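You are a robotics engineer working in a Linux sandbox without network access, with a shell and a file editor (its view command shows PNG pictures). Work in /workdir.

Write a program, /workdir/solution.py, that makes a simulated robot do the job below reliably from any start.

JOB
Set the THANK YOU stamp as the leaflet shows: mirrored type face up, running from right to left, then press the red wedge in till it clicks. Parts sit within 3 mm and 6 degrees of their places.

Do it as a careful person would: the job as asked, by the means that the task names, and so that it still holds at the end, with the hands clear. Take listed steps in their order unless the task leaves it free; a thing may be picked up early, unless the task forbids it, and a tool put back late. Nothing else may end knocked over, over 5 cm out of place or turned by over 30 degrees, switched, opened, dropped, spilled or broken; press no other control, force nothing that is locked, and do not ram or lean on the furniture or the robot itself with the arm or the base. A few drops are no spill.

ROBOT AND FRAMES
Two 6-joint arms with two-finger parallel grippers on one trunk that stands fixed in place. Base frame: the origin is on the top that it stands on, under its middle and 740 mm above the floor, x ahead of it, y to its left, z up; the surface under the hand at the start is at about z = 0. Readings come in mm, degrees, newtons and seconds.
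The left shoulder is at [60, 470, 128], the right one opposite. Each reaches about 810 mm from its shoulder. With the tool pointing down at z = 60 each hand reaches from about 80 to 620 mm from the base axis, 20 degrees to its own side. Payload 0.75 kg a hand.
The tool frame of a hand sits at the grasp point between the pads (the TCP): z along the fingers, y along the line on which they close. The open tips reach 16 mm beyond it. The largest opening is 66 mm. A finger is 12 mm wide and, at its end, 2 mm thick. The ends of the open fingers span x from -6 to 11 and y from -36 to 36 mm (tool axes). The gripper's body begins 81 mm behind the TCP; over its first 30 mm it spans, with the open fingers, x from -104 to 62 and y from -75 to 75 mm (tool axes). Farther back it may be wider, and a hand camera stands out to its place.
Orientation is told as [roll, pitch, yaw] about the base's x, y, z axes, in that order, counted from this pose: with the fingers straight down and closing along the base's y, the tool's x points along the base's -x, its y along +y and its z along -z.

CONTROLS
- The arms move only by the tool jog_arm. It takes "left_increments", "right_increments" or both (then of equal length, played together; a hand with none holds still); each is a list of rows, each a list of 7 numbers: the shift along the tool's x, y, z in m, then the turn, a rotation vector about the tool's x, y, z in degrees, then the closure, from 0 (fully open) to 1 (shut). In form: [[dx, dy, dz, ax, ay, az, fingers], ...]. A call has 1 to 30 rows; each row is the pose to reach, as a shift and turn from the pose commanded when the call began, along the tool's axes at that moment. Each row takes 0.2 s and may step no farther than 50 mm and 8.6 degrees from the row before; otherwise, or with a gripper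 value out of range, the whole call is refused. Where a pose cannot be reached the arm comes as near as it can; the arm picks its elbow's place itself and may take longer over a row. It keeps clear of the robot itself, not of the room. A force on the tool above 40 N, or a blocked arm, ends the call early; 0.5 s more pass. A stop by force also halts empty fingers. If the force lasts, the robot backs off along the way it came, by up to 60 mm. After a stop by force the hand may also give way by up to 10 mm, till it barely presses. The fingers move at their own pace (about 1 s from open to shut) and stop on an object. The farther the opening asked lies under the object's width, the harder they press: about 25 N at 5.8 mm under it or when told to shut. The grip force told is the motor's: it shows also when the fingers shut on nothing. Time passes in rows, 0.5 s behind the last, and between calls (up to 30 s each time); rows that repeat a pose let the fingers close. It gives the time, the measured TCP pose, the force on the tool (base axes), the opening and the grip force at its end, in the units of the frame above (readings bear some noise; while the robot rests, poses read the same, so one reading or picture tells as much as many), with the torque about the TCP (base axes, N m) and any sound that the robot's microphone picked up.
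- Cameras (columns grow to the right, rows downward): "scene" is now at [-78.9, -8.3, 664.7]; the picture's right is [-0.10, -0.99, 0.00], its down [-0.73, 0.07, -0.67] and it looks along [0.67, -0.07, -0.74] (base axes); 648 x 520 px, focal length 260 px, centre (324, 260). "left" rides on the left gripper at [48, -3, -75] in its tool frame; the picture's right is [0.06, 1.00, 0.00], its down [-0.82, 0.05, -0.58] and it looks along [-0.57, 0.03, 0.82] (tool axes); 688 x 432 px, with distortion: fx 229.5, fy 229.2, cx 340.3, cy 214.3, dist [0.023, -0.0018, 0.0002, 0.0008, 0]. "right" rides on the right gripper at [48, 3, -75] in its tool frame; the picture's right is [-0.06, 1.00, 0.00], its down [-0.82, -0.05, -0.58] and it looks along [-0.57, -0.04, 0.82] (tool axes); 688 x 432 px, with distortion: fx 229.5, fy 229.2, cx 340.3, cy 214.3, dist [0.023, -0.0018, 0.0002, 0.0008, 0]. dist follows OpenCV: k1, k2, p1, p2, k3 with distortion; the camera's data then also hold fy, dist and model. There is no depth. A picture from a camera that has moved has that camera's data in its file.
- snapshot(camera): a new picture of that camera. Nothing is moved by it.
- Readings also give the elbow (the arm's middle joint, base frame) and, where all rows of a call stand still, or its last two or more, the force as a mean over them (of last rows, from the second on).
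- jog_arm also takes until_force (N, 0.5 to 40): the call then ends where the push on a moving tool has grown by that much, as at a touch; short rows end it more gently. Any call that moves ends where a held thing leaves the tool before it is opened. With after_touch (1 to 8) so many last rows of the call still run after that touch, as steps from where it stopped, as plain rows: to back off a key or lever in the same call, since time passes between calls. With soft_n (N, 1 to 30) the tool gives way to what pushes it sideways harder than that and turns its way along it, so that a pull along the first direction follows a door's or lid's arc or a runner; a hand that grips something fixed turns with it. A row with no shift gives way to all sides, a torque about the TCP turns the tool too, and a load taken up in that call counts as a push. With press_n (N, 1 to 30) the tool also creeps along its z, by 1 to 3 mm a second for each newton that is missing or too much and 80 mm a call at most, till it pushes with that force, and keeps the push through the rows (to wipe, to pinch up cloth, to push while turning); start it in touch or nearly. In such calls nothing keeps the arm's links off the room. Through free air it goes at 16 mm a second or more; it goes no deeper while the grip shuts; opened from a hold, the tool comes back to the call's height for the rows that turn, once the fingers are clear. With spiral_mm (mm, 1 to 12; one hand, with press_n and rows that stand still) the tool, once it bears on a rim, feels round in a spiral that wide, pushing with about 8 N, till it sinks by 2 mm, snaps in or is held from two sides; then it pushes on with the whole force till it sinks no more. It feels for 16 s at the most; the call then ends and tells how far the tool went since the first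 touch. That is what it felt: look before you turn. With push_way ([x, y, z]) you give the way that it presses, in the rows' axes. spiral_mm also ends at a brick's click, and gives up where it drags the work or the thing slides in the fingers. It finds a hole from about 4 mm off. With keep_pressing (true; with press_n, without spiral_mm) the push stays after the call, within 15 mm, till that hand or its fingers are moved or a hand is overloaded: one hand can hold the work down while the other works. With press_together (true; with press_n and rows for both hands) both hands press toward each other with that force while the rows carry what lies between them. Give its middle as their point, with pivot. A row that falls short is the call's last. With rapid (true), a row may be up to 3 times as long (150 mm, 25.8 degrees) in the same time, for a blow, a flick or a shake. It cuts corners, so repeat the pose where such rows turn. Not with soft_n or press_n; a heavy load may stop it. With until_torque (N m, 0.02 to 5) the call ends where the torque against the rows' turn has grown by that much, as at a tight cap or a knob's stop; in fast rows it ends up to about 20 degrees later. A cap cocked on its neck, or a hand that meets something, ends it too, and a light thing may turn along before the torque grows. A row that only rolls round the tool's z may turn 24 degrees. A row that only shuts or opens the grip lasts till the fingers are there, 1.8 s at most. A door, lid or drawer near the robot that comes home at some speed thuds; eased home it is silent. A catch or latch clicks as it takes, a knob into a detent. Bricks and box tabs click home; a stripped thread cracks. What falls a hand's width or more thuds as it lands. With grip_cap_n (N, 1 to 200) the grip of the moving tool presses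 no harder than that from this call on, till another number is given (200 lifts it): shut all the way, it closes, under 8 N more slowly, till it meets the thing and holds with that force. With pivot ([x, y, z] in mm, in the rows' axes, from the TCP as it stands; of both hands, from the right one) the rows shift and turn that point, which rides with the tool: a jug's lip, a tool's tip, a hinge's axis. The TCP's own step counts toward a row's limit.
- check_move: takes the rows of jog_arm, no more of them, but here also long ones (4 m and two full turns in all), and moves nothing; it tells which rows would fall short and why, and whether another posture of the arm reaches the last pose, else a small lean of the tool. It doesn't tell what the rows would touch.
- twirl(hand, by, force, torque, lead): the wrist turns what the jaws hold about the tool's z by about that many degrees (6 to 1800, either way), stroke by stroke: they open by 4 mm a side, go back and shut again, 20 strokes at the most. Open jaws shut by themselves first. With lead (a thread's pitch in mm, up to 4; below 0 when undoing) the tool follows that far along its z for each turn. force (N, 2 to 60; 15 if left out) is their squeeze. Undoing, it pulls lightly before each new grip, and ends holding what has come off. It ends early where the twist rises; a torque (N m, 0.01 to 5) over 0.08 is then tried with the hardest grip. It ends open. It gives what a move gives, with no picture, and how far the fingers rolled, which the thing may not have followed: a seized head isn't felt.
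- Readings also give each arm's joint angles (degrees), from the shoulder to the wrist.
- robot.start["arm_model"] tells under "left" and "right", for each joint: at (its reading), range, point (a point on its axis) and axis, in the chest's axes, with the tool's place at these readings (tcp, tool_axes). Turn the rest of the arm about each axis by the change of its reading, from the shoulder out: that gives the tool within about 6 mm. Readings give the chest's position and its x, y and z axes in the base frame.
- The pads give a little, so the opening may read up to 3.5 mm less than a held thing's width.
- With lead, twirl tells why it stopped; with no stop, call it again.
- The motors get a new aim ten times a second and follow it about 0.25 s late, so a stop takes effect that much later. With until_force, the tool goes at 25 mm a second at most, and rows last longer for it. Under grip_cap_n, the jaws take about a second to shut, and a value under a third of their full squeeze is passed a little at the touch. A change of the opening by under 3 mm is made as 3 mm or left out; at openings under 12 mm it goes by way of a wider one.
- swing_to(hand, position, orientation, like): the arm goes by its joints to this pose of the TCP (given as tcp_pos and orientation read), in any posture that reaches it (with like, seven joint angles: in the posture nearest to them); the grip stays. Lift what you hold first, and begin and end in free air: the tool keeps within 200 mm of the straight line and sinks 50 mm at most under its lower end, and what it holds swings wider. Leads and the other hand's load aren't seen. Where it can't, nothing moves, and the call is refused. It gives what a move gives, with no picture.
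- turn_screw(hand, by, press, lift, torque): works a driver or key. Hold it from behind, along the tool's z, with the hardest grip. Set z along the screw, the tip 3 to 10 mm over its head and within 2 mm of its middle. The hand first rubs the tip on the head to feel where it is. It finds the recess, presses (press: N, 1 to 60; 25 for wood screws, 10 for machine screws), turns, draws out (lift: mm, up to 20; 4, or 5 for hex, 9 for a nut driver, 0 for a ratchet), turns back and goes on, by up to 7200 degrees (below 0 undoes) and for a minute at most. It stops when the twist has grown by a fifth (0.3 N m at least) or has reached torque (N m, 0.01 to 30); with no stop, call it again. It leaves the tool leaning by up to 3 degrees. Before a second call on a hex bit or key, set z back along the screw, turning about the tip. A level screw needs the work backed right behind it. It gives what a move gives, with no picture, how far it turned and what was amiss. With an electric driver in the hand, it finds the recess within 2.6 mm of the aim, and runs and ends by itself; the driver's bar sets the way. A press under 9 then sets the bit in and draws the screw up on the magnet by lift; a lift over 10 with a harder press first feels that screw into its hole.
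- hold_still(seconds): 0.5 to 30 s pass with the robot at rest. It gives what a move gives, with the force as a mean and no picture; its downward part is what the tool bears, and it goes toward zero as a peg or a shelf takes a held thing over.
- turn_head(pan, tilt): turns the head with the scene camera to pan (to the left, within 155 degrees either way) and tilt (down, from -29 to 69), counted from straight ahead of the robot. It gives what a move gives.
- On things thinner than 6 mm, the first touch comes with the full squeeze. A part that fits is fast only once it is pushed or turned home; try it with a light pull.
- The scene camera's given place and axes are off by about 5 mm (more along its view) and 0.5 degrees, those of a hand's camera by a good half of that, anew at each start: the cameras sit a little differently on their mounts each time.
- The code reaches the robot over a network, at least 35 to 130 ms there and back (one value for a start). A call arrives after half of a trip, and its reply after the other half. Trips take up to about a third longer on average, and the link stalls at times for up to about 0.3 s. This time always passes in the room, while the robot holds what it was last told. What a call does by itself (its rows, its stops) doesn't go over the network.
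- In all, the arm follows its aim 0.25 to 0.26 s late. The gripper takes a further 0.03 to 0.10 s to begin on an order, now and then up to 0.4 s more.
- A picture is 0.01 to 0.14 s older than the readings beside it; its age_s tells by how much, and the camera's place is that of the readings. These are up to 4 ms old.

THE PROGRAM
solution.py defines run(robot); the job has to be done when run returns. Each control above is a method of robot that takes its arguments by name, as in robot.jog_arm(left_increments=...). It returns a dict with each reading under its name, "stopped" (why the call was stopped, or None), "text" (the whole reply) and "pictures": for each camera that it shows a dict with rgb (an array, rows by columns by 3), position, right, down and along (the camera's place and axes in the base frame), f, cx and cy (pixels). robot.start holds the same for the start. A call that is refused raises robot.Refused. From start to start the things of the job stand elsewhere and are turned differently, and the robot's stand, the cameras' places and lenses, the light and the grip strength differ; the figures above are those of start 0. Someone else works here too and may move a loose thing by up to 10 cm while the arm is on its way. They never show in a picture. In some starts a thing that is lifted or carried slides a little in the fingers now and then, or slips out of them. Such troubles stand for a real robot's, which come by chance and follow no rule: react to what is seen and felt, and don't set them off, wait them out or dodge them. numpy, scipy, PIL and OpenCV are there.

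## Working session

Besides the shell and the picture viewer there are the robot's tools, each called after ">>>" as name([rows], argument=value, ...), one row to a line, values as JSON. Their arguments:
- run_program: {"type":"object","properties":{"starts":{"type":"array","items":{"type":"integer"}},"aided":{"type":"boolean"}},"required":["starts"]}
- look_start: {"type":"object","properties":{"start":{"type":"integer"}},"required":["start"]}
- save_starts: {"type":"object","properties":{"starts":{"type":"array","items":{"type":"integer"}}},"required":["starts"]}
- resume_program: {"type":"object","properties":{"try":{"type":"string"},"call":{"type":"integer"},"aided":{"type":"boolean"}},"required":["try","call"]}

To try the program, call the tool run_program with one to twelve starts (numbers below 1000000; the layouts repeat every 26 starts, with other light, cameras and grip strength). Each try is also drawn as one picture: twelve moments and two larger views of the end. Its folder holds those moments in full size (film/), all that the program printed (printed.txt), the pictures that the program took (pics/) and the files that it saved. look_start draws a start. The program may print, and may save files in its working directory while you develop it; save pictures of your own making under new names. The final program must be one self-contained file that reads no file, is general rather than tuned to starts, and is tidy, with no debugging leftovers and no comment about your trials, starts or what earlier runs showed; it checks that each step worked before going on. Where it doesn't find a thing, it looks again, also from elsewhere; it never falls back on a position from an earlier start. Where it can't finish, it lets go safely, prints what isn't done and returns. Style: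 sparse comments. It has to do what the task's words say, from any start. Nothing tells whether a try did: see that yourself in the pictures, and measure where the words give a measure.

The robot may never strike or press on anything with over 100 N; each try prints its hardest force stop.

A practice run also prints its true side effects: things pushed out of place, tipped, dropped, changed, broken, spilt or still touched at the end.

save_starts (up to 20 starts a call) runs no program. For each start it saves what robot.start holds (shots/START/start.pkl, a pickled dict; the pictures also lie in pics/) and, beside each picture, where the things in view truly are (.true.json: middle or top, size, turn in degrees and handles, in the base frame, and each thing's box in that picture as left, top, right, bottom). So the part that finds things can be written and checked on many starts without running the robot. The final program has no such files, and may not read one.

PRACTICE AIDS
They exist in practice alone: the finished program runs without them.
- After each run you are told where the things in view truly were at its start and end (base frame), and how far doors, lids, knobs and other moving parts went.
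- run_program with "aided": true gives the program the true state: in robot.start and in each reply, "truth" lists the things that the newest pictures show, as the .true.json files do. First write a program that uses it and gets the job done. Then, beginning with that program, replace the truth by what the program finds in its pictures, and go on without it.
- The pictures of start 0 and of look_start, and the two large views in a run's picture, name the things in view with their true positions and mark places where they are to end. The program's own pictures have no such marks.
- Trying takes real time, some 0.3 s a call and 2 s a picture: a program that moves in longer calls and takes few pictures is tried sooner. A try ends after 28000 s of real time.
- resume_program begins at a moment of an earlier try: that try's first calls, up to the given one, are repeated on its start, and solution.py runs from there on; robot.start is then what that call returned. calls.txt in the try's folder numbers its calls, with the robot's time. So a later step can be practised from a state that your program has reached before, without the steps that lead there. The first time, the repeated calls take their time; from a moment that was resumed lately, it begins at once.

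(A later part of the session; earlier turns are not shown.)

View /tmp/w/ends2.png

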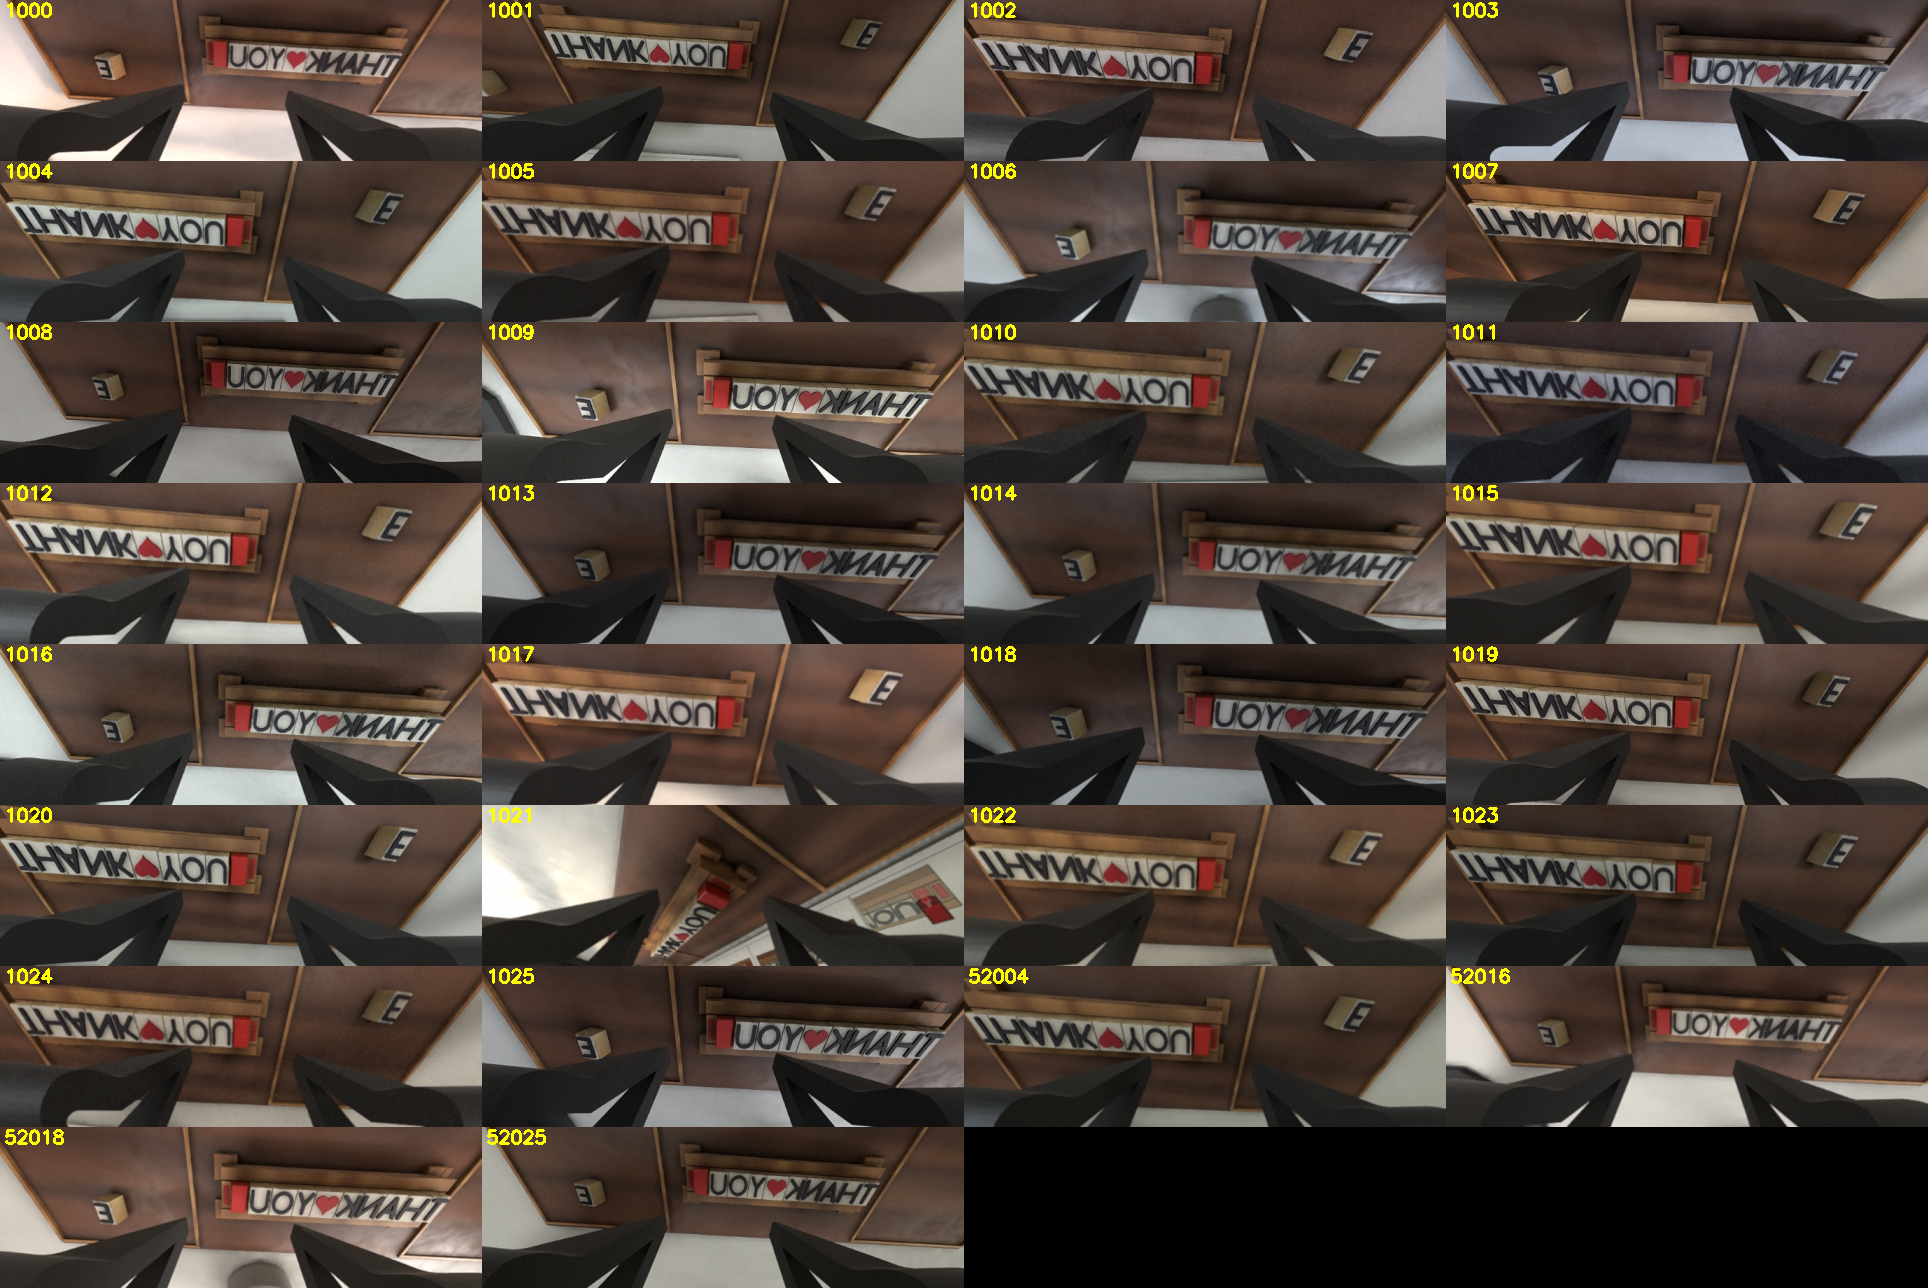

